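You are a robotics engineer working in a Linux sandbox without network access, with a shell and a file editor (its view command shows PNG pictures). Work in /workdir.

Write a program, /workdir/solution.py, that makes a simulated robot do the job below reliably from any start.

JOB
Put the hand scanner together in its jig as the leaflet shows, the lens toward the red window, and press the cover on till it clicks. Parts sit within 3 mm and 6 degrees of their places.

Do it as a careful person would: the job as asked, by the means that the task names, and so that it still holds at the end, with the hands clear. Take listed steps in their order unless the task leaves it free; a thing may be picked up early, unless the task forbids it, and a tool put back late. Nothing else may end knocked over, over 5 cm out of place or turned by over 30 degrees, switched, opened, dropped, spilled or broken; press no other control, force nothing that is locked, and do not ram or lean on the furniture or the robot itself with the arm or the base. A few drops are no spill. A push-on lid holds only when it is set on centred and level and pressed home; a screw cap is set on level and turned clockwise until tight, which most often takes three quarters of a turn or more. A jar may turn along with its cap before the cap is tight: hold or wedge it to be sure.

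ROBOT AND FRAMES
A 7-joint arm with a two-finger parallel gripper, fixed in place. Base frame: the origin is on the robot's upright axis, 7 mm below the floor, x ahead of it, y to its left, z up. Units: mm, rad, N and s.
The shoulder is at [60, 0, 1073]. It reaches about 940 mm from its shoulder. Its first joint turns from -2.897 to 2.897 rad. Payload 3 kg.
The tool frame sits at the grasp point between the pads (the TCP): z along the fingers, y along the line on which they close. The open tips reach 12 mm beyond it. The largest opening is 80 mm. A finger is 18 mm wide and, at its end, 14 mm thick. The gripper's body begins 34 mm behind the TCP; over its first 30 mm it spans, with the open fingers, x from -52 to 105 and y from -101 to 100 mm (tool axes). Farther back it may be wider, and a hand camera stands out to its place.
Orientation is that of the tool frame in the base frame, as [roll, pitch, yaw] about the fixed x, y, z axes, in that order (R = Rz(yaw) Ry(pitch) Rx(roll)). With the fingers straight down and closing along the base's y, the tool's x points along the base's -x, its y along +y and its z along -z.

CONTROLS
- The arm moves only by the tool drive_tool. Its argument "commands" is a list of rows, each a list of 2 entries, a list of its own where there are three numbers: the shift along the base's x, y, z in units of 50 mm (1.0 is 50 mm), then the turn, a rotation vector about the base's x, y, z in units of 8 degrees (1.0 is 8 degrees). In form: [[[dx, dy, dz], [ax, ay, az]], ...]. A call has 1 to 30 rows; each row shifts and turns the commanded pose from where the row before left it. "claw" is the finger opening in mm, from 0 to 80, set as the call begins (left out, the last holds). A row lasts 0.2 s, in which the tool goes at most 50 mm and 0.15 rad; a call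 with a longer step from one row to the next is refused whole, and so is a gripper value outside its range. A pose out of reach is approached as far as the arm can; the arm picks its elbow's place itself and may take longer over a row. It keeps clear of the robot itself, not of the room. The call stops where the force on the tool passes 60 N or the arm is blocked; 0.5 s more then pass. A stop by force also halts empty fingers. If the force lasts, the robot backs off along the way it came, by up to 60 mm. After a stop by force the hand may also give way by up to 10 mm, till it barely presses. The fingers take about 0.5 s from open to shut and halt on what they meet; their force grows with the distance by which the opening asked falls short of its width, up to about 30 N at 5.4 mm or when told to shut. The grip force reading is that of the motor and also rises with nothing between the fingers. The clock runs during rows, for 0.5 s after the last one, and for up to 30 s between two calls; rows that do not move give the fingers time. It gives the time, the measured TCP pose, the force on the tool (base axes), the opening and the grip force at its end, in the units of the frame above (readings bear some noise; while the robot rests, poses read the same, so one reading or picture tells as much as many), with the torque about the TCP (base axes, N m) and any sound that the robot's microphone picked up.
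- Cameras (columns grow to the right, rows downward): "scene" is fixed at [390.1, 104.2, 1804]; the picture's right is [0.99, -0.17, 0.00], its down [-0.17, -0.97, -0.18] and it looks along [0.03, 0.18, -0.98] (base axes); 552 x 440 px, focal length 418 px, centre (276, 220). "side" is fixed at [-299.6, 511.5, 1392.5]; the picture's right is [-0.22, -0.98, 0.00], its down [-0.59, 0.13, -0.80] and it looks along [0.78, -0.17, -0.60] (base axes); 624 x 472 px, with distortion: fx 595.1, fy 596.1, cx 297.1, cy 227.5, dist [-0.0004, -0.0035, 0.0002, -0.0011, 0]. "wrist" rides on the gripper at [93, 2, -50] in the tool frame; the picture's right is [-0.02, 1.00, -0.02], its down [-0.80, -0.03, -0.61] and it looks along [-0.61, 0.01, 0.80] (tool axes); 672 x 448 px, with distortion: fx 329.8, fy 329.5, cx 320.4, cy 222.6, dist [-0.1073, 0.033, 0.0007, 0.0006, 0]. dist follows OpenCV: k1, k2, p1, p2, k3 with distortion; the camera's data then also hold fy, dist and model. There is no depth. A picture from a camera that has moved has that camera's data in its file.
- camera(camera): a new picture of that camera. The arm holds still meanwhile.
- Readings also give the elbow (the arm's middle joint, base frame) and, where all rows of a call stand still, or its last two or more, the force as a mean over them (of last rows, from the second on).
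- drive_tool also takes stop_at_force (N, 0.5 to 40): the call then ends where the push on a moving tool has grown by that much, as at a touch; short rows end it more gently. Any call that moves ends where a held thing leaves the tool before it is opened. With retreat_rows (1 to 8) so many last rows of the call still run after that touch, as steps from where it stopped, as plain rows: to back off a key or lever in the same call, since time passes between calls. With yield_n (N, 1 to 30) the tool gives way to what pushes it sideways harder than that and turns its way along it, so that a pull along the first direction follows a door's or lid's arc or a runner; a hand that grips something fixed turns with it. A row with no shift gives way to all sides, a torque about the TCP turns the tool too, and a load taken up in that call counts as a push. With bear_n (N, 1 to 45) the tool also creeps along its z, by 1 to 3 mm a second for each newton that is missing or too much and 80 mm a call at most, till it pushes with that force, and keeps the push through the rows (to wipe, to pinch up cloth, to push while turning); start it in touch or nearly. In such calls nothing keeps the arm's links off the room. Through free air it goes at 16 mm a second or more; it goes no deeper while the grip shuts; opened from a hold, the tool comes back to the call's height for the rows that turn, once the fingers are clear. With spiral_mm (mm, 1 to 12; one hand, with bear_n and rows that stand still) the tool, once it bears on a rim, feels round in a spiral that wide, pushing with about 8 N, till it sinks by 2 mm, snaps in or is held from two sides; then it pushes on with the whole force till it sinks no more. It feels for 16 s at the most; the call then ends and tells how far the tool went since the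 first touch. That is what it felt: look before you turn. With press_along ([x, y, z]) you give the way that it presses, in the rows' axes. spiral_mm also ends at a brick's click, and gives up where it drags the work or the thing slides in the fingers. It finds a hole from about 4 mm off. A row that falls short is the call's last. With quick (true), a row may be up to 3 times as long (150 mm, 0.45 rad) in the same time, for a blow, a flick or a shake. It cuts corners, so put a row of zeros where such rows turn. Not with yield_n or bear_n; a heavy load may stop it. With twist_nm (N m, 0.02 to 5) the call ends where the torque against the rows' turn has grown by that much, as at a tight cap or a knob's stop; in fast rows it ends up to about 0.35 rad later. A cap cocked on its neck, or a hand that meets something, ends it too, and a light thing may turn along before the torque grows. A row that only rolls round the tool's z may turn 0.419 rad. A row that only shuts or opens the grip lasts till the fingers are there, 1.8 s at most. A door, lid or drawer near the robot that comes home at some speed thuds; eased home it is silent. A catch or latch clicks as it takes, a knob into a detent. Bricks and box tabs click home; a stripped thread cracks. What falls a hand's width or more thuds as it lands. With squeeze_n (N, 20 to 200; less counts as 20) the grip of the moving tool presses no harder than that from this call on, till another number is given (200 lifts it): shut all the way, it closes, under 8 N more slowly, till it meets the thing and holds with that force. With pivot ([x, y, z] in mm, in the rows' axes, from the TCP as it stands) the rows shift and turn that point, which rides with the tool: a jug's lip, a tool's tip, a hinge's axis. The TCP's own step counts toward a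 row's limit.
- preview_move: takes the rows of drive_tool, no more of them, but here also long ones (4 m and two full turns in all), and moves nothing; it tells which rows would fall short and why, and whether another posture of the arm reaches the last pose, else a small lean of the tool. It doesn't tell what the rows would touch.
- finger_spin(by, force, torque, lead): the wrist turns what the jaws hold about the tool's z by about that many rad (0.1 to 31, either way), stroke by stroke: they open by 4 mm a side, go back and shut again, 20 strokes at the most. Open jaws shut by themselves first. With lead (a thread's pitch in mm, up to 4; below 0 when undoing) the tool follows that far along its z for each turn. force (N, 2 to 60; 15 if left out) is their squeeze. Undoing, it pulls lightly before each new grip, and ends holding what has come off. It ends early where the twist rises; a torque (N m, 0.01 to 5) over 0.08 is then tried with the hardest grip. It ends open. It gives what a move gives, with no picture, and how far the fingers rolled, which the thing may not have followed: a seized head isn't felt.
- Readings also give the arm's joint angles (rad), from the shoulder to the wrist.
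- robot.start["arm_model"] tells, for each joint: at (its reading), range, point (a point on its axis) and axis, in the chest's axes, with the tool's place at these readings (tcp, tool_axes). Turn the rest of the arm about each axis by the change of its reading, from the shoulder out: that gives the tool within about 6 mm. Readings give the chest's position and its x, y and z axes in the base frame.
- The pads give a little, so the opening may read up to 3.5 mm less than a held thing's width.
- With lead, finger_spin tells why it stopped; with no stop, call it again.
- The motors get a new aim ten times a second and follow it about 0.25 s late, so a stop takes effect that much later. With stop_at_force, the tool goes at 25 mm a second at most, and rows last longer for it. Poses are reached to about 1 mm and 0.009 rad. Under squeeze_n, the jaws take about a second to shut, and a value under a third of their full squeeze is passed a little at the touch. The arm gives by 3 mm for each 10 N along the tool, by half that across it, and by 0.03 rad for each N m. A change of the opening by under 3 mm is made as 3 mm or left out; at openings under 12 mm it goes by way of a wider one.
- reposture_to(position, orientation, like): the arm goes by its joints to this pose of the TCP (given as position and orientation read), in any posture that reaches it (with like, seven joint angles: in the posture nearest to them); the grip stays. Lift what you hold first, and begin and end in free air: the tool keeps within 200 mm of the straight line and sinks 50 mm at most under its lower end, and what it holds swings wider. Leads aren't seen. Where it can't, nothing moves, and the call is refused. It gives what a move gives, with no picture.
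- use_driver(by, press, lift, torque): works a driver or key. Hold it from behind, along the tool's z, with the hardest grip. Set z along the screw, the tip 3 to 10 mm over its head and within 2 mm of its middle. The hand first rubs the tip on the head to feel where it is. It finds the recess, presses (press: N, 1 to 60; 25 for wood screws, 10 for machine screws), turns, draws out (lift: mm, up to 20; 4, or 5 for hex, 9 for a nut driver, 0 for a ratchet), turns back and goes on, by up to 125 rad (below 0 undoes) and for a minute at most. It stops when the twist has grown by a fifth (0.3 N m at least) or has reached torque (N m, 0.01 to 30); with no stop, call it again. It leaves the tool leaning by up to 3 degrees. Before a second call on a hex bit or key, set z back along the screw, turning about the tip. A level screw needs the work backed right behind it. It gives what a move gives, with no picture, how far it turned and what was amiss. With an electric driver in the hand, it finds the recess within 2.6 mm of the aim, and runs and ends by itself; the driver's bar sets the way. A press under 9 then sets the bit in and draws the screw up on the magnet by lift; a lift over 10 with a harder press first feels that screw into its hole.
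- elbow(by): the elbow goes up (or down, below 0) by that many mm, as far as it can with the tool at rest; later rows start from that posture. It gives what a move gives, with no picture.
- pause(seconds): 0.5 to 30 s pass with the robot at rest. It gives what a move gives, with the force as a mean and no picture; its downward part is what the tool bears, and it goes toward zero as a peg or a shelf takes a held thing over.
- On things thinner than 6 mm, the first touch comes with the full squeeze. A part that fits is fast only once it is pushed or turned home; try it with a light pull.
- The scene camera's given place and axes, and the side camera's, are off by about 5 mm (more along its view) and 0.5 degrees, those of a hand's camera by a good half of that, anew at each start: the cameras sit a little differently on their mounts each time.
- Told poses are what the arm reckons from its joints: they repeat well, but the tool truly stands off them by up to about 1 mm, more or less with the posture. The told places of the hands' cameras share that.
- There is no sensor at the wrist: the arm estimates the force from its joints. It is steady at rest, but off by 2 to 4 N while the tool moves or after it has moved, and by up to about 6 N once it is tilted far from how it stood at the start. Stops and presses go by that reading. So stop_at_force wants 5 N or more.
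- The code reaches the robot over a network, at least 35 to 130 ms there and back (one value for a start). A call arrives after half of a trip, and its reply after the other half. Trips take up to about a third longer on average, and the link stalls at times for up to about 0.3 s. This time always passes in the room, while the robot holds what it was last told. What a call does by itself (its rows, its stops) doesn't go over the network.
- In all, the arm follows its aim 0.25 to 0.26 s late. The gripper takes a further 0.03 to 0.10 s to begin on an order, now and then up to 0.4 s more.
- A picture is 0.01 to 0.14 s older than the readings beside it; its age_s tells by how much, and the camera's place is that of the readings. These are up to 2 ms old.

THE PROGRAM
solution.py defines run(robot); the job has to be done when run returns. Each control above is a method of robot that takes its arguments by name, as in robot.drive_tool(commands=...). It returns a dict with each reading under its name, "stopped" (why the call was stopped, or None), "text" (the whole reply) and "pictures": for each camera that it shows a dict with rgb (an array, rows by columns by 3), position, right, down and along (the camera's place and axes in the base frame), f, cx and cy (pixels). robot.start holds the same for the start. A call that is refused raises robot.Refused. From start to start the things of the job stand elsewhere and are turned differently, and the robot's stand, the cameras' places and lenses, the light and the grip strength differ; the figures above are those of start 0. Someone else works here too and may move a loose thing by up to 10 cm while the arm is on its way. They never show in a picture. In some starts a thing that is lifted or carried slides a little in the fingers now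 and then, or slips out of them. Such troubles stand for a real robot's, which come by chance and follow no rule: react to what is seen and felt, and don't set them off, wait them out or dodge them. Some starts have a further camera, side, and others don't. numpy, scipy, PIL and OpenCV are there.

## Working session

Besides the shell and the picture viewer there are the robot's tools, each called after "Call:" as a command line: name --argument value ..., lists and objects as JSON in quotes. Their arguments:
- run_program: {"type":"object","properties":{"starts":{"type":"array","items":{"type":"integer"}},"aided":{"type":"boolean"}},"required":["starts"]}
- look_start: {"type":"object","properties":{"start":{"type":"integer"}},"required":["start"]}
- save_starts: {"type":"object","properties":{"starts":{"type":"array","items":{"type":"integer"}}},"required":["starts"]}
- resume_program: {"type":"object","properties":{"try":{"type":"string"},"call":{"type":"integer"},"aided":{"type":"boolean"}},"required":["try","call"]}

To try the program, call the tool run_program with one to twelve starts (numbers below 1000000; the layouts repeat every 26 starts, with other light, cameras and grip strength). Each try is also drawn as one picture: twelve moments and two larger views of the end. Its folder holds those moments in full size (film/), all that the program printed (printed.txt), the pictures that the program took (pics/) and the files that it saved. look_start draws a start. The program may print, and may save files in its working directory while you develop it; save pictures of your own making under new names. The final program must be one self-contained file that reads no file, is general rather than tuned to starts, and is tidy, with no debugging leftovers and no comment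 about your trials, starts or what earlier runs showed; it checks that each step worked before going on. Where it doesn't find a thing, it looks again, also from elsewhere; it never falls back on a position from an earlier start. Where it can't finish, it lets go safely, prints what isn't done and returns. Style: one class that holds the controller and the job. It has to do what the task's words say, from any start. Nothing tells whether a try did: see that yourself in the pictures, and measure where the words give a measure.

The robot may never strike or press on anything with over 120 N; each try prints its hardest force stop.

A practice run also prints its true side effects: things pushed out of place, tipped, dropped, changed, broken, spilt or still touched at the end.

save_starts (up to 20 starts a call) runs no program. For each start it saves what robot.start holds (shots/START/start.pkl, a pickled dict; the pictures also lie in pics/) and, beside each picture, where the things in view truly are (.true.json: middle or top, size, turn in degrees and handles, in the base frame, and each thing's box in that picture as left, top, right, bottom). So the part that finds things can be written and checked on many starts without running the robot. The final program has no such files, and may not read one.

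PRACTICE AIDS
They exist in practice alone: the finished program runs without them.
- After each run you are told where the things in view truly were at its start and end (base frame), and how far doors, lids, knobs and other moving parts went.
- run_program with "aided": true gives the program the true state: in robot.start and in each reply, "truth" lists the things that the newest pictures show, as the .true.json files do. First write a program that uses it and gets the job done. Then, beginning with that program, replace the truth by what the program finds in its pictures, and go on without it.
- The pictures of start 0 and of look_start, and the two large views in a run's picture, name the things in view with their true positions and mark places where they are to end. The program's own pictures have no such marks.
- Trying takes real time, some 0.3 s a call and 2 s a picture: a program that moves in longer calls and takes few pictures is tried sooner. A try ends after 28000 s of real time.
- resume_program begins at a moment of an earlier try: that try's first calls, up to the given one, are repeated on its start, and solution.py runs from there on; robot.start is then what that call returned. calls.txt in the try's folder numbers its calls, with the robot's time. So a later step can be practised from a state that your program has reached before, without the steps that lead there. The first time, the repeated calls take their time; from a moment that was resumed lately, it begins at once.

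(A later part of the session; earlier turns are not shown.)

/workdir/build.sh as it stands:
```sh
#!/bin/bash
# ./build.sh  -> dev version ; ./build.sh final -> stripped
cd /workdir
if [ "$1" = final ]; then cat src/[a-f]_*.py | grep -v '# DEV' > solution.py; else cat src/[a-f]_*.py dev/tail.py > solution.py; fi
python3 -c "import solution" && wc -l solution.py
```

```bash
cd /workdir; sed -n 225,465p src/f_job.py
```

```text
            first = math.atan2(*(self.tool[:3, 3] - self.shoulder)[1::-1])
            for azimuth in np.clip(first + np.array([0, 0.6, -0.6, 1.2, -1.2, 1.8, -1.8]), -2.7, 2.7):
                self.move(planar(*self.shoulder, azimuth) @ planar(x=420) @ DOWN, settle=2)
                yield [self.snap()]

        for views in glances():
            guess = max((guess_jig(view, BENCH_HEIGHT) for view in views), key=lambda guess: guess.score)
            if guess.score > 3.8:
                self.jig = guess.pose
                self.move(self.jig @ planar(0, -150, 330, PI / 2) @ DOWN, settle=2)
                guess = guess_jig(self.snap(), BENCH_HEIGHT)
                if guess.score > 3.8:
                    self.jig = guess.pose
                    return
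        raise RuntimeError('the jig is nowhere to be seen')

    def survey(self):
        """Measures the jig, the robot's own errors and the surroundings, and looks for the parts."""
        self.find_jig()
        zoom = self.robot.start['pictures']['wrist']['f'] / 335
        wide = [self.look_at(carry(self.jig, (x, 0, 0)), 360 * zoom, tilt=0.7) for x in (-330, -165, 330, 165, 0)]
        close = [self.look_at(carry(self.jig, (0, -10, 8)), distance * zoom, heading, tilt)
                 for heading, tilt, distance in ((0, 0.25, 250), (0, 0.95, 235), (-1.3, 0.65, 220),
                                                 (1.3, 0.65, 220), (2.6, 0.65, 220))]
        guesses = [guess_jig(view, BENCH_HEIGHT) for view in wide[-1:] + close]
        guesses = [guess for guess in guesses if guess.score > 3.8]
        if len(guesses) < 3:
            raise RuntimeError('the jig does not show in enough pictures')
        self.jig, self.size, self.errors, match = calibrate(wide + close, *rough_calibration(guesses))
        self.say('calibrated', match, self.size, self.errors[:3], self.jig[2, 3])  # DEV
        if match < 0.45:
            raise RuntimeError('the pictures of the jig do not agree')
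        self.shapes = make_shapes(self.size)
        self.grips = {name: make_grips(name, self.size) for name in ORDER}
        plate = level(lattice(range(-70, 70, 5), range(-90, 90, 5)), PLATE_TOP)
        self.white = median_colour(wide[-1], carry(self.jig, self.size * plate))
        self.bench = (left, _), (right, back) = find_bench(wide[0], wide[-1], wide[2], self.jig, self.size)
        self.fixtures = {'jig': (self.shapes['jig'], self.jig),
                         'leaflet': find_leaflet(wide, self.jig, self.size, self.bench, self.white),
                         'bench': (box((-900, -500, -60), (900, 500, 0), 200), self.jig),
                         'wall': (box((-900, back, 0), (900, back + 300, 900), 200), self.jig),
                         'left': (box((-900, -500, 0), (left - 20, back, CLUTTER), 100), self.jig),
                         'right': (box((right + 20, -500, 0), (900, back, CLUTTER), 100), self.jig)}
        tray, match = find_tray(wide, self.shapes['tray'], self.jig, self.bench)
        if match > 0.35:
            self.fixtures['tray'] = (self.shapes['tray'], tray)
        self.take_stock([self.develop(view) for view in wide + close[-3:]])
        self.search(*ORDER)
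        self.feel_height(wide + close)

    def feel_height(self, views):
        """Touches the jig's plate where it is bare, and corrects all that was measured in the views."""
        spots = carry(self.jig, self.size * lattice(range(40, -50, -20), range(-40, 30, 20), [PLATE_TOP]))
        spot = max(spots, key=lambda spot: self.room_at(planar(*spot, yaw_of(self.jig) + PI / 2) @ planar(z=28) @ DOWN, 0))
        touched = self.touch(spot) and abs(self.tool[2, 3] - TIP - spot[2]) < 6
        touches = [(self.axes, carry(self.told, (0, 0, TIP + 0.5)))]
        self.say('touched', touched, self.tool[2, 3] - TIP - 0.5 - spot[2])  # DEV
        self.shift((0, 0, 80))
        if touched:
            jig, _, self.errors, match = calibrate(views, self.jig, self.size, self.errors, touches)
            self.say('calibrated', match, _ - self.size, self.errors[:3], jig[2, 3], (jig - self.jig)[:3, 3])  # DEV
            self.jig, change = jig, jig @ inverse(self.jig)
            self.poses = {name: change @ pose for name, pose in self.poses.items()}
            self.fixtures = {name: (shape, change @ pose) for name, (shape, pose) in self.fixtures.items()}
        self.surveyed()  # DEV

    def floor(self, point):
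        """The height of the bare surface under a point."""
        for name in ('jig', 'tray'):
            if name in self.fixtures:
                shape, pose = self.fixtures[name]
                if (np.abs(carry(inverse(pose), point))[:2] < shape.half[:2]).all():
                    return pose[2, 3] + shape.blocks[0][:, 2].max()
        return self.jig[2, 3]

    def screens(self, name):
        return self.things(name, 'bench', 'wall', 'left', 'right')

    def forget(self, name):
        self.lost[name] = carry(self.poses.pop(name), self.shapes[name].middle)

    def take_stock(self, views):
        """Gives up the loose parts that these views show to be gone, and looks for all missing ones."""
        for name, pose in list(self.poses.items()):
            shape, screens = self.shapes[name], self.screens(name)
            shares = [(paint_match(view, shape, pose, screens), view) for view in views]
            clear = [view for share, view in shares if share is not None]
            if clear: self.say('still', name, [share for share, _ in shares if share is not None], fit_pose(clear, shape, pose, LYING, screens)[1])  # DEV
            if (clear and not self.seated(name) and max(share or 0 for share, _ in shares) < 0.75
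                    and fit_pose(clear, shape, pose, LYING, screens)[1] < 0.35):
                self.say('GONE', name)  # DEV
                self.forget(name)
        for name in ('shell', 'cover', *SMALL):
            if name not in self.poses:
                for match, pose in find_part(views, self.shapes[name], self.seats(name)[0], self.floor, self.screens(name))[:1]:
                    self.say('found', name, match, self.off(name, pose))  # DEV
                    if match > 0.55:
                        self.poses[name] = label_up(views, self.shapes[name], pose) if name == 'battery' else pose
                        self.lost.pop(name, None)

    def search(self, *wanted):
        """Looks where parts were lost, and all over the bench till the wanted ones are found."""
        def look_round(spot, distance, headings):
            spot = np.r_[spot[:2], self.jig[2, 3] + 15]
            self.take_stock([self.look_at(spot, distance, heading, 0.6) for heading in headings])

        while self.lost:
            look_round(self.lost.popitem()[1], 250, (-1.2, 1.2, 0))
        for x, y in ((0, 0), (-200, -50), (-360, -50), (-330, 150), (200, -50), (360, -50), (330, 150)):
            if not self.poses.keys() >= set(wanted):
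                look_round(carry(self.jig, (x, y, 0)), 280, (-0.7, 0.7))

    def refit(self, name, views, slack=LEANING, fresh=1):
        """Follows a part from where it was into the last so many views, unless it is out of their
        sight, and sharpens its pose with all."""
        shape, screens, fits = self.shapes[name], self.screens(name), []
        starts = [self.poses[name]]
        if sum(edges.weight.sum() for edges in edges_in(views[-fresh:], shape, starts[0], screens)) < shape.radius:
            self.say('out of sight', name)  # DEV
            return
        slotted = name == 'window' and gap(starts[0], self.seats(name)[0])[0] < 8
        if slotted:
            starts = [self.seats(name)[0] @ twist(turn=(0, lean, 0)) for lean in np.linspace(-0.27, 0.27, 7)]
        for pose in starts:
            pose = best_nudge(views[-fresh:], shape, pose, flat_nudges(3, 3 / shape.radius), screens)
            pose = fit_pose(views, shape, pose, slack if len(views) > 1 else LYING, screens)[0]
            match = fit_pose(views[-fresh:], shape, pose, LYING, screens, spreads=(0.8,))[1]
            fits.append((match + 0.3 * paint_share(views, shape, pose, screens), match, pose))
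        _, match, pose = max(fits, key=lambda fit: fit[0])
        self.say('refit', name, match, paint_match(views[-1], shape, pose, screens), (pose - self.poses[name])[:3, 3], math.degrees(tilt_of(pose)))  # DEV
        self.show(views[-1], name, pose)  # DEV
        self.fits = fits  # DEV
        if match < 0.42:
            self.forget(name)
            raise RuntimeError(f'the {name} is not where it was')
        self.poses[name] = self.in_slot(pose) if slotted else pose

    def in_slot(self, pose):
        """The window's pose as it follows from its top edge, for its foot doesn't show in the slot."""
        seat, height = self.seats('window')[0], 2 * self.shapes['window'].middle[2]
        top = carry(inverse(seat) @ pose, (0, 0, height))
        lean = (top[0] - np.clip(top[0], -2 * self.size, 2 * self.size)) / (height - self.size * SEATS['window'][4])
        return seat @ planar(*top, yaw_of(inverse(seat) @ pose)) @ twist(turn=(0, lean, 0)) @ planar(z=-height)

    def refit_held(self, view):
        """Measures how the held part lies in the fingers."""
        if self.held.rough:
            return
        name, tool = self.held.name, view.tool
        shape, screens, before = self.shapes[name], self.screens(name), tool @ self.held.pose
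        sight = unit(carry(before, shape.middle) - view.pose[:3, 3])
        pad = tool[:3, 1]
        edge_on = name == 'window' and abs(pad @ before[:3, 0]) > 0.7
        ways = np.array([np.r_[pad, 0, 0, 0], np.r_[0, 0, 1, 0, 0, 0], np.r_[np.cross(pad, (before - tool)[:3, 3]), pad]])
        turns = [0] if edge_on else np.linspace(-4, 4, 17) / shape.radius
        pose = best_nudge([view], shape, before, lattice(np.linspace(-2, 2, 9), np.linspace(-7, 7, 29), turns) @ ways, screens)
        if name == 'board':
            knob = planar(*shape.blocks[1].mean(0))
            turned = [before @ knob @ planar(yaw=yaw) @ inverse(knob) for yaw in np.linspace(-0.45, 0.45, 13)]
            pose = max([pose, *turned], key=lambda pose: fit_pose([view], shape, pose, LEANING, screens)[1])
        if edge_on:
            slack = np.diag(np.square([0.15, 0.15, 2, 0.003, 0.003, 0.003]))
            slack[:3, :3] += 4 * np.outer(pad, pad)
            slack[3:, 3:] += 0.01 ** 2 * (np.eye(3) - np.outer(pad, pad))
        else:
            slack = np.diag(np.square([3, 3, 3, 0.03, 0.03, 0.03]))
            if gap(pose, before)[0] < 1.5:
                slack[:3, :3] -= (9 - 0.3 ** 2) * np.outer(sight, sight)
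        pose, match = fit_pose([view], shape, pose, slack, screens)
        self.say('held', name, match, paint_match(view, shape, pose, screens), (inverse(tool) @ pose - self.held.pose)[:3, 3], np.degrees(turn_between(self.held.pose, inverse(tool) @ pose)))  # DEV
        self.show(view, name, pose)  # DEV
        if match < 0.4:
            self.held.rough = True
            raise RuntimeError(f'the {name} does not lie in the fingers as it should')
        self.held.pose = inverse(tool) @ pose

    # ----------------------------------------------------------------------------- planning

    def seats(self, name):
        """The poses in which a part is home: two if it is the same either way round."""
        x, y, z, yaw, _ = SEATS[name]
        seat = self.jig if name == 'shell' else self.poses['shell'] if self.seated('shell') else self.seats('shell')[0]
        seat = seat @ planar(*self.size * np.array([x, y, z]), yaw)
        return [seat, seat @ planar(yaw=PI)] if name in ('window', 'battery') else [seat]

    def seated(self, name, above=0.0):
        """Whether a part is in its seat, or up to so far above it."""
        if name not in self.poses:
            return False
        middle, pose = self.shapes[name].middle, self.poses[name]
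        seat = min(self.seats(name), key=lambda seat: gap(seat, pose)[1])
        miss = carry(pose, middle) - carry(seat, middle)
        miss[2] -= np.clip(miss[2], 0, above)
        return np.linalg.norm(miss) < 2.5 and gap(seat, pose)[1] < math.radians((5 if name in SMALL else 1.5) + above / 3)

    def crowding(self, tool, openings, things):
        """The cost of bringing the hand to a pose among these things, and the best of the openings."""
        room = min(clearance(limb, thing) for limb in self.limbs(tool) for thing in things)
        if room < 1:
            return math.inf, None
        solid = [thing for thing in things if all(thing is not self.fixtures[side] for side in ('left', 'right'))]
        best = (math.inf, None)
        for rank, opening in enumerate(openings):
            least = min(clearance(finger, thing, 3) for finger in self.fingers(tool, opening) for thing in solid)
            if least < 0.6:
                break
            best = min(best, (0.4 * (3 - least) ** 2 + 0.7 * (len(openings) - 1 - rank) ** 2, opening))
        return best[0] + max(0, 10 - room) / 5, best[1]

    def transfers(self, name, grips, goal, count=1, bare=False):
        """The best of the grips for taking a part to a pose; with bare, only the bench counts there."""
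        def ease(grip):
            take, put = start @ grip.hold, goal @ grip.hold
            leans = np.array([tilt_of(take @ DOWN), tilt_of(put @ DOWN)])
            if leans.max() > 1.25:
                return math.inf
            failures = sum(distance < 15 and angle < 0.3 for distance, angle in (gap(take, tool) for tool in self.failed))
            return grip.cost + 4 * leans @ leans + 3 * failures + self.strain(take) + (0 if bare else self.strain(put))

        shape, start, things, plans = self.shapes[name], self.poses[name], self.things(name), []
        for cost, grip in sorted(((ease(grip), grip) for grip in grips), key=lambda pair: pair[0]):
            if cost >= (plans[count - 1].cost if len(plans) >= count else math.inf):
                break
            if min(clearance(finger, (shape, UPRIGHT)) for finger in self.fingers(grip.hold, grip.width + 4)) < 0.6:
                continue
            taking, opening = self.crowding(start @ grip.hold, np.minimum(grip.width + np.array([6, 11, 18]), 80), things)
            for drop in np.arange(self.size * SEATS[name][4] - 1.5, 0, -1) if name == 'window' and taking < math.inf else [0]:
                putting = self.crowding(raised(goal, drop) @ grip.hold, [max(grip.width + 5, 12)],
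                                        [self.fixtures['bench']] if bare else things)[0]
                if taking + putting < math.inf:
                    plans.append(Record(cost=cost + taking + putting + drop / 4, grip=grip, opening=opening, goal=goal, drop=drop))
            plans.sort(key=lambda plan: plan.cost)
        return plans[:count]

    def free_spots(self, name, pose):
        """Level places for a part with the most room about them, those near a pose first."""
        crowd = [(self.shapes['shell'], self.seats('shell')[0]), *self.screens(name)]
        taken = KDTree(np.vstack([carry(pose, shape.points)[::2, :2] for shape, pose in crowd]))
        places = lattice(np.arange(-330, 331, 15), np.arange(self.bench[0, 1] + 55, 60, 15), [0])
        spots = carry(self.jig, places)
        free = np.minimum(taken.query(spots[:, :2])[0], places[:, 1] - self.bench[0, 1])
```

```bash
cd /workdir; cat src/a_geom.py; cat dev/tail.py; cat dev/dry.py; cat dev/ed.py
```

```text
"""Puts the hand scanner together in its jig.

Every part is found by fitting a drawing of it to the edges in the wrist camera's pictures: on
the bench, in the fingers and in its seat. Lengths are in mm, angles in rad, poses are 4 x 4.
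"""
import itertools
import math
from types import SimpleNamespace as Record

import cv2
import numpy as np
from scipy import ndimage
from scipy.optimize import least_squares
from scipy.spatial import ConvexHull, KDTree
from scipy.spatial.transform import Rotation

PI = math.pi


# ---------------------------------------------------------------------------------- geometry

def wrap(angle):
    return (angle + PI) % (2 * PI) - PI


def unit(v):
    return v / np.maximum(np.linalg.norm(v, axis=-1, keepdims=True), 1e-9)


def twist(shift=(0, 0, 0), turn=(0, 0, 0)):
    """The pose with this origin and rotation vector."""
    pose = np.eye(4)
    pose[:3, :3] = Rotation.from_rotvec(turn).as_matrix()
    pose[:3, 3] = shift
    return pose


def planar(x=0.0, y=0.0, z=0.0, yaw=0.0):
    c, s = math.cos(yaw), math.sin(yaw)
    return np.array([[c, -s, 0, x], [s, c, 0, y], [0, 0, 1, z], [0, 0, 0, 1.0]])


def inverse(pose):
    back = np.eye(4)
    back[:3, :3] = pose[:3, :3].T
    back[:3, 3] = -pose[:3, :3].T @ pose[:3, 3]
    return back


def carry(pose, points):
    return np.asarray(points, float) @ pose[:3, :3].T + pose[:3, 3]


def nudged(pose, shift=(0, 0, 0), turn=(0, 0, 0)):
    """The pose shifted and turned about its own origin, both in the base's axes."""
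    moved = twist(pose[:3, 3] + shift, turn)
    moved[:3, :3] = moved[:3, :3] @ pose[:3, :3]
    return moved


def raised(pose, height):
    return planar(z=height) @ pose


def yaw_of(pose):
    return math.atan2(pose[1, 0] - pose[0, 1], pose[0, 0] + pose[1, 1])


def tilt_of(pose):
    return math.acos(np.clip(pose[2, 2], -1, 1))


def turn_between(a, b):
    return Rotation.from_matrix(b[:3, :3] @ a[:3, :3].T).as_rotvec()


def gap(a, b):
    """The distance and the angle between two poses."""
    return np.linalg.norm(a[:3, 3] - b[:3, 3]), np.linalg.norm(turn_between(a, b))


def lattice(*axes):
    return np.stack(np.meshgrid(*axes, indexing='ij'), -1).reshape(-1, len(axes)).astype(float)


# ------------------------------------------------------------------------------------ shapes

def rectangle(x, y, length, width, yaw=0.0):
    corners = np.array([[1, -1, 0], [1, 1, 0], [-1, 1, 0], [-1, -1, 0]]) * [length / 2, width / 2, 0]
    return carry(planar(x, y, 0, yaw), corners)[:, :2]


def circle(x, y, radius, sides=20):
    angles = np.arange(sides) * 2 * PI / sides
    return np.c_[x + radius * np.cos(angles), y + radius * np.sin(angles)]


def inset(outline, by):
    """An anticlockwise outline with every side moved inward."""
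    outline = np.asarray(outline, float)
    along = unit(np.roll(outline, -1, 0) - outline)
    after = np.c_[-along[:, 1], along[:, 0]]
    before = np.roll(after, 1, 0)
    return outline + by * (before + after) / (1 + (before * after).sum(1))[:, None]


def level(outline, z):
    return np.c_[np.asarray(outline, float), np.full(len(outline), z)]


def prism(outline, low, high):
    return np.vstack([level(outline, low), level(outline, high)])


def walls(outline, thickness, low, high, draft=0.0):
    """One block for each side of an outline. The height may differ from side to side, and the
    foot stands in by the draft."""
    count, blocks = len(outline), []
    for side, top in enumerate(np.broadcast_to(high, count)):
        ends = [side, (side + 1) % count]
        lean = draft * (np.max(high) - top) / (np.max(high) - low)
        rings = [(draft, low), (draft + thickness, low), (lean, top), (lean + thickness, top)]
        blocks.append(np.vstack([level(inset(outline, by)[ends], z) for by, z in rings]))
    return blocks


def rounded_box(size, radius):
    ball = unit(lattice([0, 1], [0, 1], [0, 1])[1:]) * radius
    corner = np.array(size) / 2 - radius + ball
    return np.vstack([corner * sign for sign in lattice([-1, 1], [-1, 1], [-1, 1])]) + [0, 0, size[2] / 2]


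def block_edges(hull):
    """(corner, corner, normal, normal) for every true edge of a convex block."""
    for face, others in enumerate(hull.neighbors):
        for corner, other in enumerate(others):
            left, right = hull.equations[face, :3], hull.equations[other, :3]
            if other > face and left @ right < 0.9995:
                yield (*np.delete(hull.simplices[face], corner), left, right)


def make_shape(bodies, prints=(), spacing=1.5):
    """Samples the edges of a thing. A body is a list of convex blocks fused into one piece, a
    print is an anticlockwise line on a face."""
    blocks = [block for body in bodies for block in body]
    corners = np.vstack(blocks + list(prints))
    rows, planes, first = [], [], 0

    def sample(a, b, left, right, sharp, fused=()):
        count = max(1, round(np.linalg.norm(corners[b] - corners[a]) / spacing))
        share = (np.arange(count) + 0.5) / count
        points = corners[a] + share[:, None] * (corners[b] - corners[a])
        free = np.ones(count, bool)
        for other in fused:
            free &= (points @ other.equations[:, :3].T + other.equations[:, 3]).max(1) > 0.05
        rows.extend((a, b, s, sharp, *left, *right) for s in share[free])

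    for body in bodies:
        hulls = [ConvexHull(block) for block in body]
        for hull in hulls:
            for a, b, left, right in block_edges(hull):
                sample(first + a, first + b, left, right, left @ right < 0.6,
                       [other for other in hulls if other is not hull])
            planes.append(np.unique(hull.equations.round(5), axis=0))
            first += len(hull.points)
    for line in prints:
        normal = unit(np.cross(line, np.roll(line, -1, 0)).sum(0))
        for i in range(len(line)):
            sample(first + i, first + (i + 1) % len(line), normal, normal, True)
        first += len(line)
    rows = np.array(rows, float)
    a, b = corners[rows[:, 0].astype(int)], corners[rows[:, 1].astype(int)]
    solid = np.vstack(blocks)
    return Record(points=a + rows[:, 2:3] * (b - a), tangents=unit(b - a), sharp=rows[:, 3] > 0,
                  left=rows[:, 4:7], right=rows[:, 7:10], blocks=blocks, planes=np.vstack(planes),
                  starts=np.cumsum([0] + [len(p) for p in planes[:-1]]),
                  rows=rows, allcorners=corners,  # DEV
                  corners=solid[ConvexHull(solid).vertices], middle=(solid.min(0) + solid.max(0)) / 2,
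                  half=np.ptp(solid, axis=0) / 2, radius=np.linalg.norm(np.ptp(solid, axis=0)) / 2)


def hidden_by(shape, pose, eye, points):
    """Which points the shape hides from the eye."""
    back = inverse(pose)
    eye, points = carry(back, eye), carry(back, points)
    rays = unit(eye - points)
    hidden = np.zeros(len(points), bool)
    near = np.linalg.norm(np.cross(shape.middle - points, rays), axis=1) < shape.radius
    if near.any():
        outside = points[near] @ shape.planes[:, :3].T + shape.planes[:, 3] + 0.03
        slope = rays[near] @ shape.planes[:, :3].T
        slope[np.abs(slope) < 1e-9] = 1e-9
        meet = -outside / slope
        enter = np.maximum.reduceat(np.where(slope < 0, meet, 0), shape.starts, axis=1)
        leave = np.minimum.reduceat(np.where(slope > 0, meet, np.inf), shape.starts, axis=1)
        hidden[near] = (np.minimum(leave, np.linalg.norm(eye - points[near], axis=1)[:, None]) > np.maximum(enter, 0)).any(1)
    return hidden


def clearance(first, second, enough=15.0):
    """About how far two shapes, each with its pose, are apart; below zero where they overlap."""
    least = enough
    for (shape, pose), (other, place) in ((first, second), (second, first)):
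        relative = inverse(pose) @ place
        if (np.abs(carry(relative, other.middle) - shape.middle)
                > shape.half + np.abs(relative[:3, :3]) @ other.half + enough).any():
            return enough
        points = carry(relative, np.vstack([other.points, other.corners]))
        points = points[(np.abs(points - shape.middle) < shape.half + enough).all(1)]
        if len(points):
            outside = points @ shape.planes[:, :3].T + shape.planes[:, 3]
            least = min(least, np.maximum.reduceat(outside, shape.starts, axis=1).min())
    return least




import pickle, time, traceback, os
NAMES={'lower scanner shell':'shell','silver scan module':'module','blue battery pack':'battery','red scanner window':'window','green circuit board':'board','teal scanner trigger':'trigger','scanner cover':'cover','scanner leaflet':'leaflet'}
PLAIN=('time_s','position','orientation','contact_force','moment','grip_width','gripper_force','joint angles','elbow','joints allow','chest','mean force')
def _f(x):
    if isinstance(x,(bool,np.bool_)): return str(x)
    if isinstance(x,(float,np.floating)): return f'{x:.2f}'
    if isinstance(x,(list,tuple,np.ndarray)): return '['+' '.join(f'{v:.1f}' if isinstance(v,(float,np.floating)) else _f(v) for v in x)+']'
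    return str(x)
class Spy:
    def __init__(s,robot): s.r=robot; s.start=robot.start; s.Refused=robot.Refused; s.n=0; s.truth={}; s.calls=[]; s.out=open('say.txt','w'); s.see(robot.start)
    def see(s,o):
        for x in o.get('truth') or (): s.truth[NAMES.get(x['name'],x['name'])]=x
    def __getattr__(s,name):
        def call(**k):
            o=getattr(s.r,name)(**k); s.n+=1; s.see(o); s.calls.append((name,k,dict(o)))
            if name!='camera':
                odd=[l for l in o['text'].split('\n') if l and not l.startswith(PLAIN) and 'changed by as much' not in l]
                if odd: print(s.n,'  !!',' / '.join(odd)[:220],file=s.out,flush=True)
            return o
        return call
class DevAssembler(Assembler):
    shown=[]
    def say(s,*a): print(s.robot.n,*map(_f,a),file=s.robot.out,flush=True)
    def off(s,name,pose):
        t=s.robot.truth.get(name)
        if not t: return [(inverse(s.jig)@pose)[:3,3],[math.degrees(yaw_of(inverse(s.jig)@pose)),math.degrees(tilt_of(pose))]]
        return ['true',carry(pose,s.shapes[name].middle)-t['centre'],math.degrees(wrap(yaw_of(pose)-math.radians(t['yaw']))),t['tilt']]
    first={}
    def surveyed(s):
        s.first=dict(s.poses)
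        t=s.robot.truth.get('leaflet'); S,Q=s.fixtures['leaflet']
        if t:
            w,d,h=t['size']; P=planar(*t['centre'],math.radians(t['yaw']))@planar(0,-d/2,-h/2)
            s.say('leaflet err',(inverse(P)@Q)[:3,3],2*S.half[0]-w,math.degrees(yaw_of(inverse(P)@Q)))
        s.say('bench',s.bench.ravel(),'leaflet',(inverse(s.jig)@Q)[:2,3],2*S.half[0],'tray',(inverse(s.jig)@s.fixtures['tray'][1])[:2,3] if 'tray' in s.fixtures else None)
        for n in s.poses: s.say('at',n,s.off(n,s.poses[n]))
    def show(s,view,name,pose):
        s.shown.append((view.n,name,pose,seen_edges(view,s.shapes[name],pose,s.screens(name)).pixels))
    def snap(s):
        v=super().snap(); v.n=s.robot.n; return v
RESUME=False
def PRE(a): pass
def run(robot):
    spy=Spy(robot); t=time.process_time()
    if RESUME:
        R=pickle.load(open('/workdir/dev/resume.pkl','rb')); spy.start=R.pop('start'); a=DevAssembler(spy); vars(a).update(R)
        a.note(spy.drive_tool(commands=[[[0,0,0],[0,0,0]]])); a.aim=a.told; a.survey=lambda:None
        a.shapes=make_shapes(a.size); a.grips={n:make_grips(n,a.size) for n in ORDER}
    else: a=DevAssembler(spy)
    a.shown=[]; PRE(a)
    try: a.work()
    except Exception: print(traceback.format_exc()[-400:]); a.say(traceback.format_exc())
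    finally:
        a.say('cpu',time.process_time()-t)
        pickle.dump(dict(start=dict(spy.start),calls=spy.calls,shown=a.shown,jig=a.jig,size=a.size,errors=a.errors,poses=a.poses,white=a.white,fixtures=a.fixtures,bench=a.bench,first=a.first),open('log.pkl','wb'))
# dry.py [layouts] : the planner alone, with a perfect arm and perfect sight
from replay import *
import time,io,contextlib
LAY=pickle.load(open('/workdir/dev/layouts.pkl','rb'))
class Fake:
    Refused=type('Refused',(Exception,),{})
    def __init__(s,S): s.start=S; s.T=twist(S['position'],Rotation.from_euler('xyz',S['orientation']).as_rotvec()); s.w=80; s.part=0
    def drive_tool(s,commands,claw=None,**k):
        assert 1<=len(commands)<=30
        for d,r in commands:
            assert np.linalg.norm(d)<=1 and np.linalg.norm(r)*math.radians(8)<=.15,(d,r)
            s.T=nudged(s.T,np.array(d)*50,np.array(r)*math.radians(8))
        if claw is not None: assert 0<=claw<=80; s.w=claw or s.part
        return {**s.start,'position':s.T[:3,3].copy(),'orientation':Rotation.from_matrix(s.T[:3,:3]).as_euler('xyz'),'grip_width':s.w,'text':'','stopped':None}
class Dry(Assembler):
    def __init__(s,L,poses=None):
        super().__init__(Fake(L['start'])); s.jig,s.size,s.bench,s.fixtures=L['jig'],L['size'],L['bench'],dict(L['fixtures'])
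        s.shapes=make_shapes(s.size); s.grips={n:make_grips(n,s.size) for n in ORDER}; s.true={**L['first'],**(poses or {})}; s.poses=dict(s.true); s.log=[]
        s.move(s.jig@planar(0,-150,330,PI/2)@DOWN)
    def say(s,*a):
        if a[0] in('TROUBLE','aside','tight route','leaflet') or a[0]=='PLAN' and a[2]>10: s.log.append(' '.join(map(solution._f,a[:3]))+(' rough' if a[0]=='aside' and a[4]==76 else ''))
    def survey(s): pass
    def off(s,*a): pass
    def snap(s): return Record(screens=[])
    def refit(s,*a,**k): pass
    def refit_leaflet(s,*a,**k): pass
    def refit_held(s,*a): pass
    def take_stock(s,views,*a): s.poses={**s.true,**s.poses}; s.lost.clear()
    def forget(s,name): s.true[name]=s.poses[name]; super().forget(name)
    def pick(s,name,plan): s.robot.part=min(plan.grip.width,70); super().pick(name,plan); s.robot.part=3
    def lower(s,goal,depth,beyond=6): s.centre(goal,s.held.pose); return 0
    def sink(s,depth,force): s.shift((0,0,-min(depth,15))); return 'touch'
    def press(s,name): s.clicked=name=='cover'; super().press(name)
def go(k,poses=None):
    t=time.process_time(); a=Dry(LAY[k],poses); o=io.StringIO()
    with contextlib.redirect_stdout(o): a.work()
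    return f"{k} {o.getvalue().splitlines()[-1][:20]} {time.process_time()-t:.0f}s | "+'; '.join(dict.fromkeys(a.log))
if __name__=='__main__':
    from multiprocessing import Pool
    for l in Pool(2).imap(go,list(map(int,sys.argv[1:])) or sorted(LAY)): print(l)
def ed(f,*pairs):
    f='/workdir/src/'+f; s=open(f).read()
    for a,b in zip(pairs[::2],pairs[1::2]):
        if isinstance(a,tuple):
            i=s.index(a[0]); j=s.index(a[1],i+1) if a[1] else len(s); s=s[:i]+b+s[j:]
        else:
            assert s.count(a)==1,(s.count(a),a); s=s.replace(a,b)
    open(f,'w').write(s)
```

```bash
cd /workdir; cat src/b_draw.py src/c_edges.py; cat dev/replay.py
```

```text
# ---------------------------------------------------------------------------------- drawings
# At size 1, each standing on z = 0. The jig, the shell and the cover share their axes: x toward
# the window, y from the handle to the head.

OUTLINE = np.array([(68.5, 34.6), (68.5, 92.5), (-38.8, 92.5), (-56.2, 75.3), (-56.2, 49.9), (-43.4, 30.0),
                    (-69.1, -75.4), (-60.0, -86.0), (-34.8, -92.2), (-24.1, -83.9), (2.1, 21.1), (12.3, 34.4)])
HANDLE_YAW = math.radians(-13.8)
PLATE_TOP = 8.0
LEAFLET_LEAN = math.radians(18)
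POSTS = [(69.4, 43.8, 14.3, 0), (69.4, 81.5, 14.3, 0), (57.6, 92.75, 12.8, 90), (-25.8, 92.75, 16.1, 90),
         (-57.5, 61.6, 15.3, 180), (-66.8, -61.5, 18.3, 166.3), (-48.0, -91.0, 15.8, 256.3),
         (-20.1, -72.6, 17.5, -13.9)]
SMALL = ('module', 'window', 'board', 'battery', 'trigger')
ORDER = ('shell', *SMALL, 'cover')


def jig_drawing():
    section = [(0, PLATE_TOP), (9.6, PLATE_TOP), (9.6, 23.7), (3.2, 23.7), (0, 18.8)]
    posts = [[carry(planar(x, y, 0, math.radians(facing)),
                    [(out, end * length / 2, z) for out, z in section for end in (-1, 1)])]
             for x, y, length, facing in POSTS]
    screws = [level(circle(x, y, 4.5, 12), PLATE_TOP + 0.3) for x, y in ((-74.7, 100.7), (71.6, -2.4), (71.4, -95.1))]
    return [[prism(rectangle(-0.4, 0.2, 169.3, 216.4), 0.8, PLATE_TOP)], *posts], screws


def shell_drawing():
    rim = np.insert(OUTLINE, [1, 1, 10], [(68.5, 47.3), (68.5, 79.7), (-5.45, -9.17)], 0)
    heights = np.full(len(rim), 25.8)
    heights[[1, 12]] = 13.1, 10.9
    body = walls(rim, 3.3, 1.0, heights, draft=1.1)
    body += [prism(inset(OUTLINE, 3.8)[piece], 1.0, 3.0)
             for piece in ([0, 1, 2, 3, 4, 11], [4, 5, 10, 11], [5, 6, 7, 8, 9, 10])]
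    body += walls(rectangle(27.7, 63.5, 44.8, 36.1), 2.1, 3.0, 15.3)
    body += walls(rectangle(60.0, 63.5, 10.4, 47.8), 1.8, 3.0, 14.3)
    body += walls(rectangle(-38.0, -44.5, 27.5, 78.1, HANDLE_YAW), 1.7, 3.0, 15.3)
    for x, y, radius, top, pin, tip in ((-32.5, 74.3, 4.4, 21.6, 1.4, 30.0), (-6.7, 74.3, 4.4, 21.6, 1.4, 30.0),
                                        (-18.4, 17.1, 5.4, 11.7, 2.0, 25.4)):
        body += [prism(circle(x, y, radius, 12), 3.0, top), prism(circle(x, y, pin, 8), top, tip)]
    body.append(prism(circle(-19.6, 50.6, 4.4, 12), 3.0, 21.6))
    tabs = [[prism(rectangle(x, y, length, 2.9, math.radians(facing)), 16.9, 32.2)]
            for x, y, length, facing in ((-17.5, 87.75, 17.4, 0), (47.2, 87.75, 13.4, 0), (47.2, 39.3, 13.4, 0),
                                         (-51.4, 62.5, 15.8, 90), (-60.0, -59.1, 18.5, 76.3),
                                         (-25.1, -67.7, 15.4, 76.0))]
    return [body, *tabs], []


def cover_drawing():
    body = [np.vstack([level(OUTLINE[piece], 1.0), level(inset(OUTLINE, 1.2)[piece], 24.8)])
            for piece in ([0, 1, 2, 3, 4, 11], [4, 5, 10, 11], [5, 6, 7, 8, 9, 10])]
    ribs = [carry(planar(-28.7, -7.0, 0, HANDLE_YAW), level(rectangle(0, -8.6 * i, 28.1, 3.6), 26.1))
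            for i in range(9)]
    return [body], [level(rectangle(19.5, 65.0, 47.7, 13.2), 24.9), *ribs]


def module_drawing():
    lens = prism(circle(0, 25.1, 9.5), 17.95, 23.6)[:, [2, 0, 1]]
    arrow = [(-11.4, -2.5), (1.5, -2.5), (1.5, -8.2), (12.5, 0), (1.5, 8.2), (1.5, 2.5), (-11.4, 2.5)]
    return ([[prism(rectangle(0, 0, 35.9, 27.3), 0.6, 38.4)], [lens]],
            [level(rectangle(0, 0, 29.9, 21.3), 39.2), level(arrow, 39.2)])


def board_drawing():
    chips = [(0, 12.9, 11.2, 6.9), (-13.4, -9.6, 7.9, 11.1), (13.0, -1.7, 4.7, 9.8), (14.1, -12.9, 6.7, 6.7)]
    return ([[prism(rectangle(0, 0, 39.1, 36.7), 0.5, 2.2)], [prism(circle(0, -2.2, 7.3), 2.2, 17.1)]],
            [level(circle(x, 11.8, 2.7, 10), 2.2) for x in (-12.9, 12.9)]
            + [level(rectangle(*chip), 3.3) for chip in chips] + [level(circle(0, -2.2, 1.4, 8), 17.2)])


def trigger_drawing():
    blade = [(0.9, 4.4), (28.6, 4.4), (31.4, -18.2), (8.5, -18.2)]
    return [[prism(circle(0, 0, 7.0), 0.6, 26.8), prism(blade, 0.6, 26.8)]], [level(circle(0, 0, 2.5, 10), 26.8)]


def tray_drawing():
    return [[prism(rectangle(0, 0, 132, 51), 0.5, 4.2)], walls(rectangle(-38.5, 0, 50, 11.5), 2.2, 4.2, 14.5),
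            [prism(rectangle(40, -4.5, 29, 19), 4.2, 13)]], []


def make_shapes(size):
    drawings = {'jig': jig_drawing(), 'tray': tray_drawing(), 'shell': shell_drawing(), 'cover': cover_drawing(),
                'module': module_drawing(), 'board': board_drawing(), 'trigger': trigger_drawing(),
                'battery': ([[rounded_box((20.3, 70.4, 39.0), 3.4) + [0, 0, 0.5]]], []),
                'window': ([[prism(rectangle(0, 0, 3.0, 40.5), 0.2, 40.7)]], [])}
    spacings = {**dict.fromkeys(SMALL, 1.5), 'window': 0.8}
    shapes = {name: make_shape([[size * block for block in body] for body in bodies],
                               [size * line for line in prints], spacings.get(name, 2.2))
              for name, (bodies, prints) in drawings.items()}
    for name, shape in shapes.items():
        shape.name, shape.painted = name, shape.blocks
    shapes['module'].painted = [size * drawings['module'][1][0]]
    shapes['board'].painted = shapes['board'].blocks[:1]
    return shapes


def box(low, high, spacing=40):
    return make_shape([[lattice(*zip(low, high))]], spacing=spacing)


def leaflet_shape(width):
    section = width * np.array([(0, 0), (0.32, 0), (0.7 * math.tan(LEAFLET_LEAN), 0.7)])
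    return make_shape([[prism(section, -width / 2, width / 2)[:, [2, 0, 1]]]], spacing=6)


# The robot's hand in the tool's axes; a finger has its pad at y = 0.
FINGER_VEIL = make_shape([[prism(rectangle(0, 7, 23, 19), -11, 14),
                           np.vstack([level(rectangle(0, 9, 24, 18), -10), level(rectangle(0, 17, 30, 30), -45)])]])
FINGER = make_shape([[prism(rectangle(0, 7, 18, 14), -8, 12.5)],
                     [np.vstack([level(rectangle(0, 9, 20, 15), -8), level(rectangle(0, 15, 22, 27), -36)])]], spacing=2.5)
HAND = make_shape([[np.vstack([level(rectangle(0, 0, 40, 202), -34), prism(rectangle(0, 2, 64, 205), -100, -75)])],
                   [prism([(28, -86), (92, -82), (108, -56), (86, -40), (28, -68)], -13, 17)[:, [0, 2, 1]]], [prism(rectangle(-40, 0, 24, 52), -100, -45)],
                   [prism(rectangle(0, -45, 62, 92), -145, -100)], [prism(rectangle(0, 52, 30, 104), -127, -100)],
                   [prism(circle(0, 0, 47, 12), -155, -100)], [prism(circle(0, 0, 56, 12), -295, -155)]], spacing=10)
WRIST = make_shape([[np.vstack([prism(circle(0, 0, 56, 12), -100, 50), level(circle(0, 0, 36, 12), -130)])[:, [0, 2, 1]]]], spacing=15)
UPPER_ARM, FOREARM, FOREARM_KINK = 326.6, 392.8, 0.21
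# ---------------------------------------------------------------------------------- pictures

def make_view(picture):
    told = np.eye(4)
    axes = np.array([picture['right'], picture['down'], picture['along']], float).T
    told[:3, :3] = Rotation.from_matrix(axes).as_matrix()
    told[:3, 3] = picture['position']
    lens = np.array([[picture['f'], 0, picture['cx']],
                     [0, picture.get('fy', picture['f']), picture['cy']], [0, 0, 1.0]])
    return Record(image=cv2.GaussianBlur(picture['rgb'].astype(np.float32), (0, 0), 0.6), told=told,
                  pose=told, lens=lens, bend=np.array(picture.get('dist', np.zeros(5)), float), screens=[])


def joint_axes(model, chest, angles):
    """A point and the direction of each of the arm's axes."""
    motion, axes = chest, []
    for point, axis, at, angle in zip(np.array(model['point']), unit(np.array(model['axis'])), model['at'], angles):
        axes.append((carry(motion, point), motion[:3, :3] @ axis))
        motion = motion @ twist(point, axis * (angle - at)) @ twist(-point)
    return axes


def arm_error(axes, errors):
    """Takes a told pose of the hand to the true one."""
    error = np.eye(4)
    for (point, axis), offset in zip(axes, errors[6:]):
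        error = error @ twist(point, axis * offset) @ twist(-point)
    return error


def camera_pose(view, errors):
    """The wrist camera's true pose. The errors are its shift and turn on its bracket, and what
    each of the seven joints reads too little."""
    return arm_error(view.axes, errors) @ view.told @ twist(errors[:3], errors[3:6])


def project(view, points):
    """Pixels of points; those behind the camera or far to its side land far outside the picture."""
    local = (np.asarray(points, float) - view.pose[:3, 3]) @ view.pose[:3, :3]
    depth = np.maximum(local[..., 2], 1e-3)
    x, y = local[..., 0] / depth, local[..., 1] / depth
    k1, k2, p1, p2, k3 = view.bend
    r = np.minimum(x * x + y * y, 4.0)
    gain = 1 + r * (k1 + r * (k2 + r * k3))
    x, y = np.clip(x, -9, 9), np.clip(y, -9, 9)
    u = x * gain + 2 * p1 * x * y + p2 * (r + 2 * x * x)
    v = y * gain + 2 * p2 * x * y + p1 * (r + 2 * y * y)
    return np.stack([view.lens[0, 0] * u + view.lens[0, 2], view.lens[1, 1] * v + view.lens[1, 2]], -1)


def sight_lines(view, pixels):
    flat = cv2.undistortPointsIter(np.asarray(pixels, float).reshape(-1, 1, 2), view.lens, view.bend,
                                   None, None, (3, 30, 1e-8)).reshape(-1, 2)
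    return unit(np.c_[flat, np.ones(len(flat))]) @ view.pose[:3, :3].T


def on_level(view, pixels, z):
    rays, eye = sight_lines(view, pixels), view.pose[:3, 3]
    return eye + rays * ((z - eye[2]) / np.minimum(rays[:, 2:], -1e-3))


def in_picture(view, pixels, margin=3):
    rows, columns = view.image.shape[:2]
    return ((pixels >= margin) & (pixels <= [columns - 1 - margin, rows - 1 - margin])).all(-1)


def read(image, pixels):
    """The image at an n x m x 2 array of pixels."""
    return cv2.remap(image, pixels.astype(np.float32), None, cv2.INTER_LINEAR, borderMode=cv2.BORDER_REPLICATE)


def silhouette(view, blocks, pose):
    mask = np.zeros(view.image.shape[:2], np.uint8)
    for block in blocks:
        pixels = np.round(project(view, carry(pose, block)) * 8).astype(np.int32)
        cv2.fillConvexPoly(mask, cv2.convexHull(pixels), 1, shift=3)
    return mask > 0


def plan_view(view, image, frame, half, step):
    """An image of a view redrawn as a map of the level plane round a frame's origin, at so many
    mm a pixel."""
    eye = carry(inverse(frame), view.pose[:3, 3])
    xs, ys = np.arange(-half[0], half[0], step), np.arange(half[1], -half[1], -step)
    pixels = project(view, carry(frame, np.stack(np.meshgrid(xs, ys, [0]), -1)[:, :, 0]))
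    lens = np.array([[eye[2], 0, eye[0] + half[0]], [0, eye[2], half[1] - eye[1]], [0, 0, step]]) / step
    return Record(image=read(image.astype(np.float32), pixels), seen=in_picture(view, pixels), lens=lens,
                  pose=frame @ twist(eye, (PI, 0, 0)), bend=np.zeros(5))


# ------------------------------------------------------------------------------ edge fitting

def seen_edges(view, shape, pose, others=()):
    """The edge points of a shape that show in a view, each with its pixel, the way across the
    edge there, and the pixels it goes that way for each mm that the point moves."""
    eye = view.pose[:3, 3]
    toward = unit(carry(inverse(pose), eye) - shape.points)
    left, right = (toward * shape.left).sum(1), (toward * shape.right).sum(1)
    index = np.flatnonzero((left * right < 0) | (shape.sharp & (np.minimum(left, right) > 0.12)))
    index = index[in_picture(view, project(view, carry(pose, shape.points[index])))]
    for screen, place in [(shape, pose), *view.screens, *others]:
        index = index[~hidden_by(screen, place, eye, carry(pose, shape.points[index]))]
    points = carry(pose, shape.points[index])
    pixels = project(view, points)
    slopes = np.stack([project(view, points + 0.1 * axis) - pixels for axis in np.eye(3)], -1) * 10
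    along = np.einsum('nij,nj->ni', slopes, shape.tangents[index] @ pose[:3, :3].T)
    across = unit(along)[:, ::-1] * [1, -1]
    return Record(view=view, points=points, pixels=pixels, across=across,
                  index=index,  # DEV
                  weight=np.minimum(np.linalg.norm(along, axis=1) / 2, 1),
                  pull=np.einsum('ni,nij->nj', across, slopes))


def edge_profiles(edges, reach):
    """How much of an edge, from 0 to 1, lies at each half pixel across each edge point, and
    exactly where."""
    steps = np.arange(-2 * reach - 2, 2 * reach + 3) / 2
    line = edges.pixels[:, None] + steps[None, :, None] * edges.across[:, None]
    along = (edges.across[:, ::-1] * [1, -1])[:, None]
    colour = sum(read(edges.view.image, line + side * along) for side in (-1.3, 0, 1.3)) / 3
    change = colour[:, 2:] - colour[:, :-2]
    grey = change.mean(2)
    slope = np.sqrt(grey ** 2 + 4 * ((change - grey[..., None]) ** 2).mean(2))
    slope = ndimage.gaussian_filter1d(slope, 0.8, axis=1)
    before, here, after = slope[:, :-2], slope[:, 1:-1], slope[:, 2:]
    contrast = here / (colour[:, 2:-2].mean(2) + 25)
    rival = ndimage.maximum_filter1d(here, 11, axis=1)
    peak = (here > before) & (here >= after) & (here > 0.3 * rival)
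    strength = peak * contrast ** 2 / (contrast ** 2 + 0.025 ** 2) * (0.7 + 0.3 * np.minimum(contrast / 0.15, 1))
    exact = steps[2:-2] + 0.25 * np.clip((after - before) / np.maximum(2 * here - before - after, 1e-6), -1, 1)
    return strength, exact


def nearest_edges(edges, spread):
    """For each edge point, how far off the likeliest edge in the picture is, and its strength."""
    strength, exact = edge_profiles(edges, math.ceil(2 * spread) + 1)
    best = (strength * np.exp(-0.5 * (exact / spread) ** 2)).argmax(1)
    rows = np.arange(len(best))
    return exact[rows, best], strength[rows, best]


def twist_rows(edges, origin):
    return np.c_[edges.pull, np.cross(edges.points - origin, edges.pull)]


def edges_in(views, shape, pose, others):
    found = [seen_edges(view, shape, pose, others) for view in views]
    return [edges for edges in found if len(edges.points) >= 5]


def best_nudge(views, shape, pose, nudges, others=(), blur=1.0):
    """The pose after that one of the small twists which lays most of the drawing on edges."""
    score = np.zeros(len(nudges))
    for edges in edges_in(views, shape, pose, others):
        moves = twist_rows(edges, pose[:3, 3])
        keep = slice(None, None, 1 + len(moves) // 350)
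        offsets = moves[keep].astype(np.float32) @ nudges.T.astype(np.float32)
        reach = int(min(np.abs(offsets).max() + 2, 60))
        strength = edge_profiles(edges, reach)[0][keep] * edges.weight[keep, None]
        strength = ndimage.gaussian_filter1d(strength, 2 * blur, axis=1, mode='constant')
        columns = np.clip(np.rint(2 * offsets).astype(int) + 2 * reach, 0, 4 * reach)
        score += np.take_along_axis(strength, columns, 1).sum(0)
    sizes = np.linalg.norm(nudges * np.repeat([1, shape.radius], 3), axis=1)
    best = nudges[((score + 1) * (1 - 0.005 * sizes)).argmax()]
    return nudged(pose, best[:3], best[3:])


def fit_pose(views, shape, pose, slack, others=(), prior=None, spreads=(2.5, 1.8, 1.2, 1.0, 0.8)):
    """Draws the pose onto the nearest edges. slack tells how far it is likely to be from the
    prior, along and about the base's axes. Gives the pose and the share of edges that match."""
    prior = pose if prior is None else prior
    stiffness = np.diag(1 / np.square(slack)) if np.ndim(slack) == 1 else np.linalg.inv(slack)
    match = 0.0
    for spread in spreads:
        normal = stiffness.copy()
        drive = stiffness @ np.r_[prior[:3, 3] - pose[:3, 3], turn_between(pose, prior)]
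        hits, total = 0.0, 8.0
        for edges in edges_in(views, shape, pose, others):
            offset, strength = nearest_edges(edges, spread)
            trust = edges.weight * strength / (1 + (offset / spread) ** 2) ** 2
            rows = twist_rows(edges, pose[:3, 3])
            normal += (rows.T * trust) @ rows
            drive += rows.T @ (trust * offset)
            hits += (edges.weight * strength * np.exp(-0.5 * offset ** 2)).sum()
            total += edges.weight.sum()
        step = np.linalg.solve(normal, drive)
        pose, match = nudged(pose, step[:3], step[3:]), hits / total
    return pose, match


import sys,pickle,os; sys.path.insert(0,'/workdir')
import solution
from solution import *
np.set_printoptions(precision=1,suppress=True,linewidth=150)
class End(BaseException): pass
class Tape:
    Refused=type('Refused',(Exception,),{})
    def __init__(s,L,last): s.L=L; s.start=L['start']; s.i=0; s.last=min(last,len(L['calls']))
    def __getattr__(s,name):
        def call(**k):
            if s.i>=s.last: raise End
            if name=='camera':
                while s.L['calls'][s.i][0]!='camera': s.i+=1
            elif s.L['calls'][s.i][0]=='camera': return [c for c in s.L['calls'][:s.i] if c[0]!='camera'][-1][2]
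            s.i+=1; return s.L['calls'][s.i-1][2]
        return call
def replay(run,last,verbose=False,only=None):
    L=pickle.load(open(f'/workdir/runs/{run}/log.pkl','rb')); os.chdir('/tmp')
    spy=Spy(Tape(L,last)); a=DevAssembler(spy); a.shown=[]
    if verbose: spy.out=sys.stdout
    if only: only(a)
    try: a.work()
    except End: pass
    os.chdir('/workdir'); return a,L
def true_leaflet(L):
    t=[t for c in L['calls'][:9] for t in c[2]['truth'] if 'leaflet' in t['name']][0]
    w,d,h=t['size']; return planar(*t['centre'],math.radians(t['yaw']))@planar(0,-d/2,-h/2),w,d,h
def load(run): return pickle.load(open(f'/workdir/runs/{run}/log.pkl','rb'))
def view_at(L,n):
    o=L['calls'][n-1][2]; v=make_view(o['pictures']['wrist']); v.rgb=o['pictures']['wrist']['rgb']; v.n=n
    d=[c for c in L['calls'][:n] if c[0]!='camera'][-1][2]; S=L['start']
    v.axes=joint_axes(S['arm_model'],twist(S['chest position']),d['joint angles']); v.pose=camera_pose(v,L['errors'])
    br=inverse(twist(S['position'],Rotation.from_euler('xyz',S['orientation']).as_rotvec()))@make_view(S['pictures']['wrist']).told
    v.tool=arm_error(v.axes,L['errors'])@v.told@inverse(br); v.screens=Assembler.fingers(v.tool,d['grip_width'],FINGER_VEIL)
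    v.tones=cv2.cvtColor(np.float32(v.image/L['white']),cv2.COLOR_RGB2HSV); v.open=np.ones(v.image.shape[:2],bool)
    v.truth={NAMES.get(t['name'],t['name']):t for t in o.get('truth') or ()}
    return v
def cams(L): return [n for n,c in enumerate(L['calls'],1) if c[0]=='camera']
def state(run,n):
    """An assembler with the poses as they were shown before call n."""
    L=load(run); os.chdir('/tmp'); a=DevAssembler(Spy(Tape(L,0))); os.chdir('/workdir'); a.shown=[]
    a.jig,a.size,a.errors,a.white=L['jig'],L['size'],L['errors'],L['white']; a.shapes=make_shapes(a.size)
    a.fixtures=L.get('fixtures') or {'jig':(a.shapes['jig'],a.jig)}; a.bench=L.get('bench')
    for m,name,pose,_ in L['shown']:
        if m<n: a.poses[name]=pose
    for c in L['calls'][:n]: a.robot.see(c[2])
    return a,L
```

```bash
cd /workdir; export OMP_NUM_THREADS=1 OPENBLAS_NUM_THREADS=1; ./build.sh; cd dev; time python3 dry.py
```

```text
1670 solution.py
5 Done: the scanner is 21s | 
6 Not done: trigger, c 38s | TROUBLE there is no way to take the trigger as it lies
7 Done: the scanner is 21s | aside board 20.19
8 Done: the scanner is 24s | aside module 9.24 rough
9 Done: the scanner is 19s | aside board 2.98
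10 Done: the scanner is 20s | 
11 Done: the scanner is 41s | aside board 5.78; aside battery 9.69 rough
12 Done: the scanner is 19s | 
13 Done: the scanner is 19s | PLAN board 19.09; aside trigger 6.83
14 Done: the scanner is 24s | PLAN battery 10.13
15 Done: the scanner is 22s | 
16 Done: the scanner is 21s | PLAN board 17.09
17 Done: the scanner is 18s | aside trigger 7.44; aside module 3.20; aside board 4.66
18 Done: the scanner is 18s | PLAN board 15.04
19 Done: the scanner is 22s | aside module 4.79
20 Done: the scanner is 16s | aside module 0.45
21 Done: the scanner is 16s | 
22 Done: the scanner is 23s | aside board 21.05; PLAN board 10.22
23 Done: the scanner is 44s | aside board 10.89 rough
24 Done: the scanner is 20s | 
25 Done: the scanner is 22s | 
real	4m7.950s
user	8m6.384s
sys	0m0.242s
```

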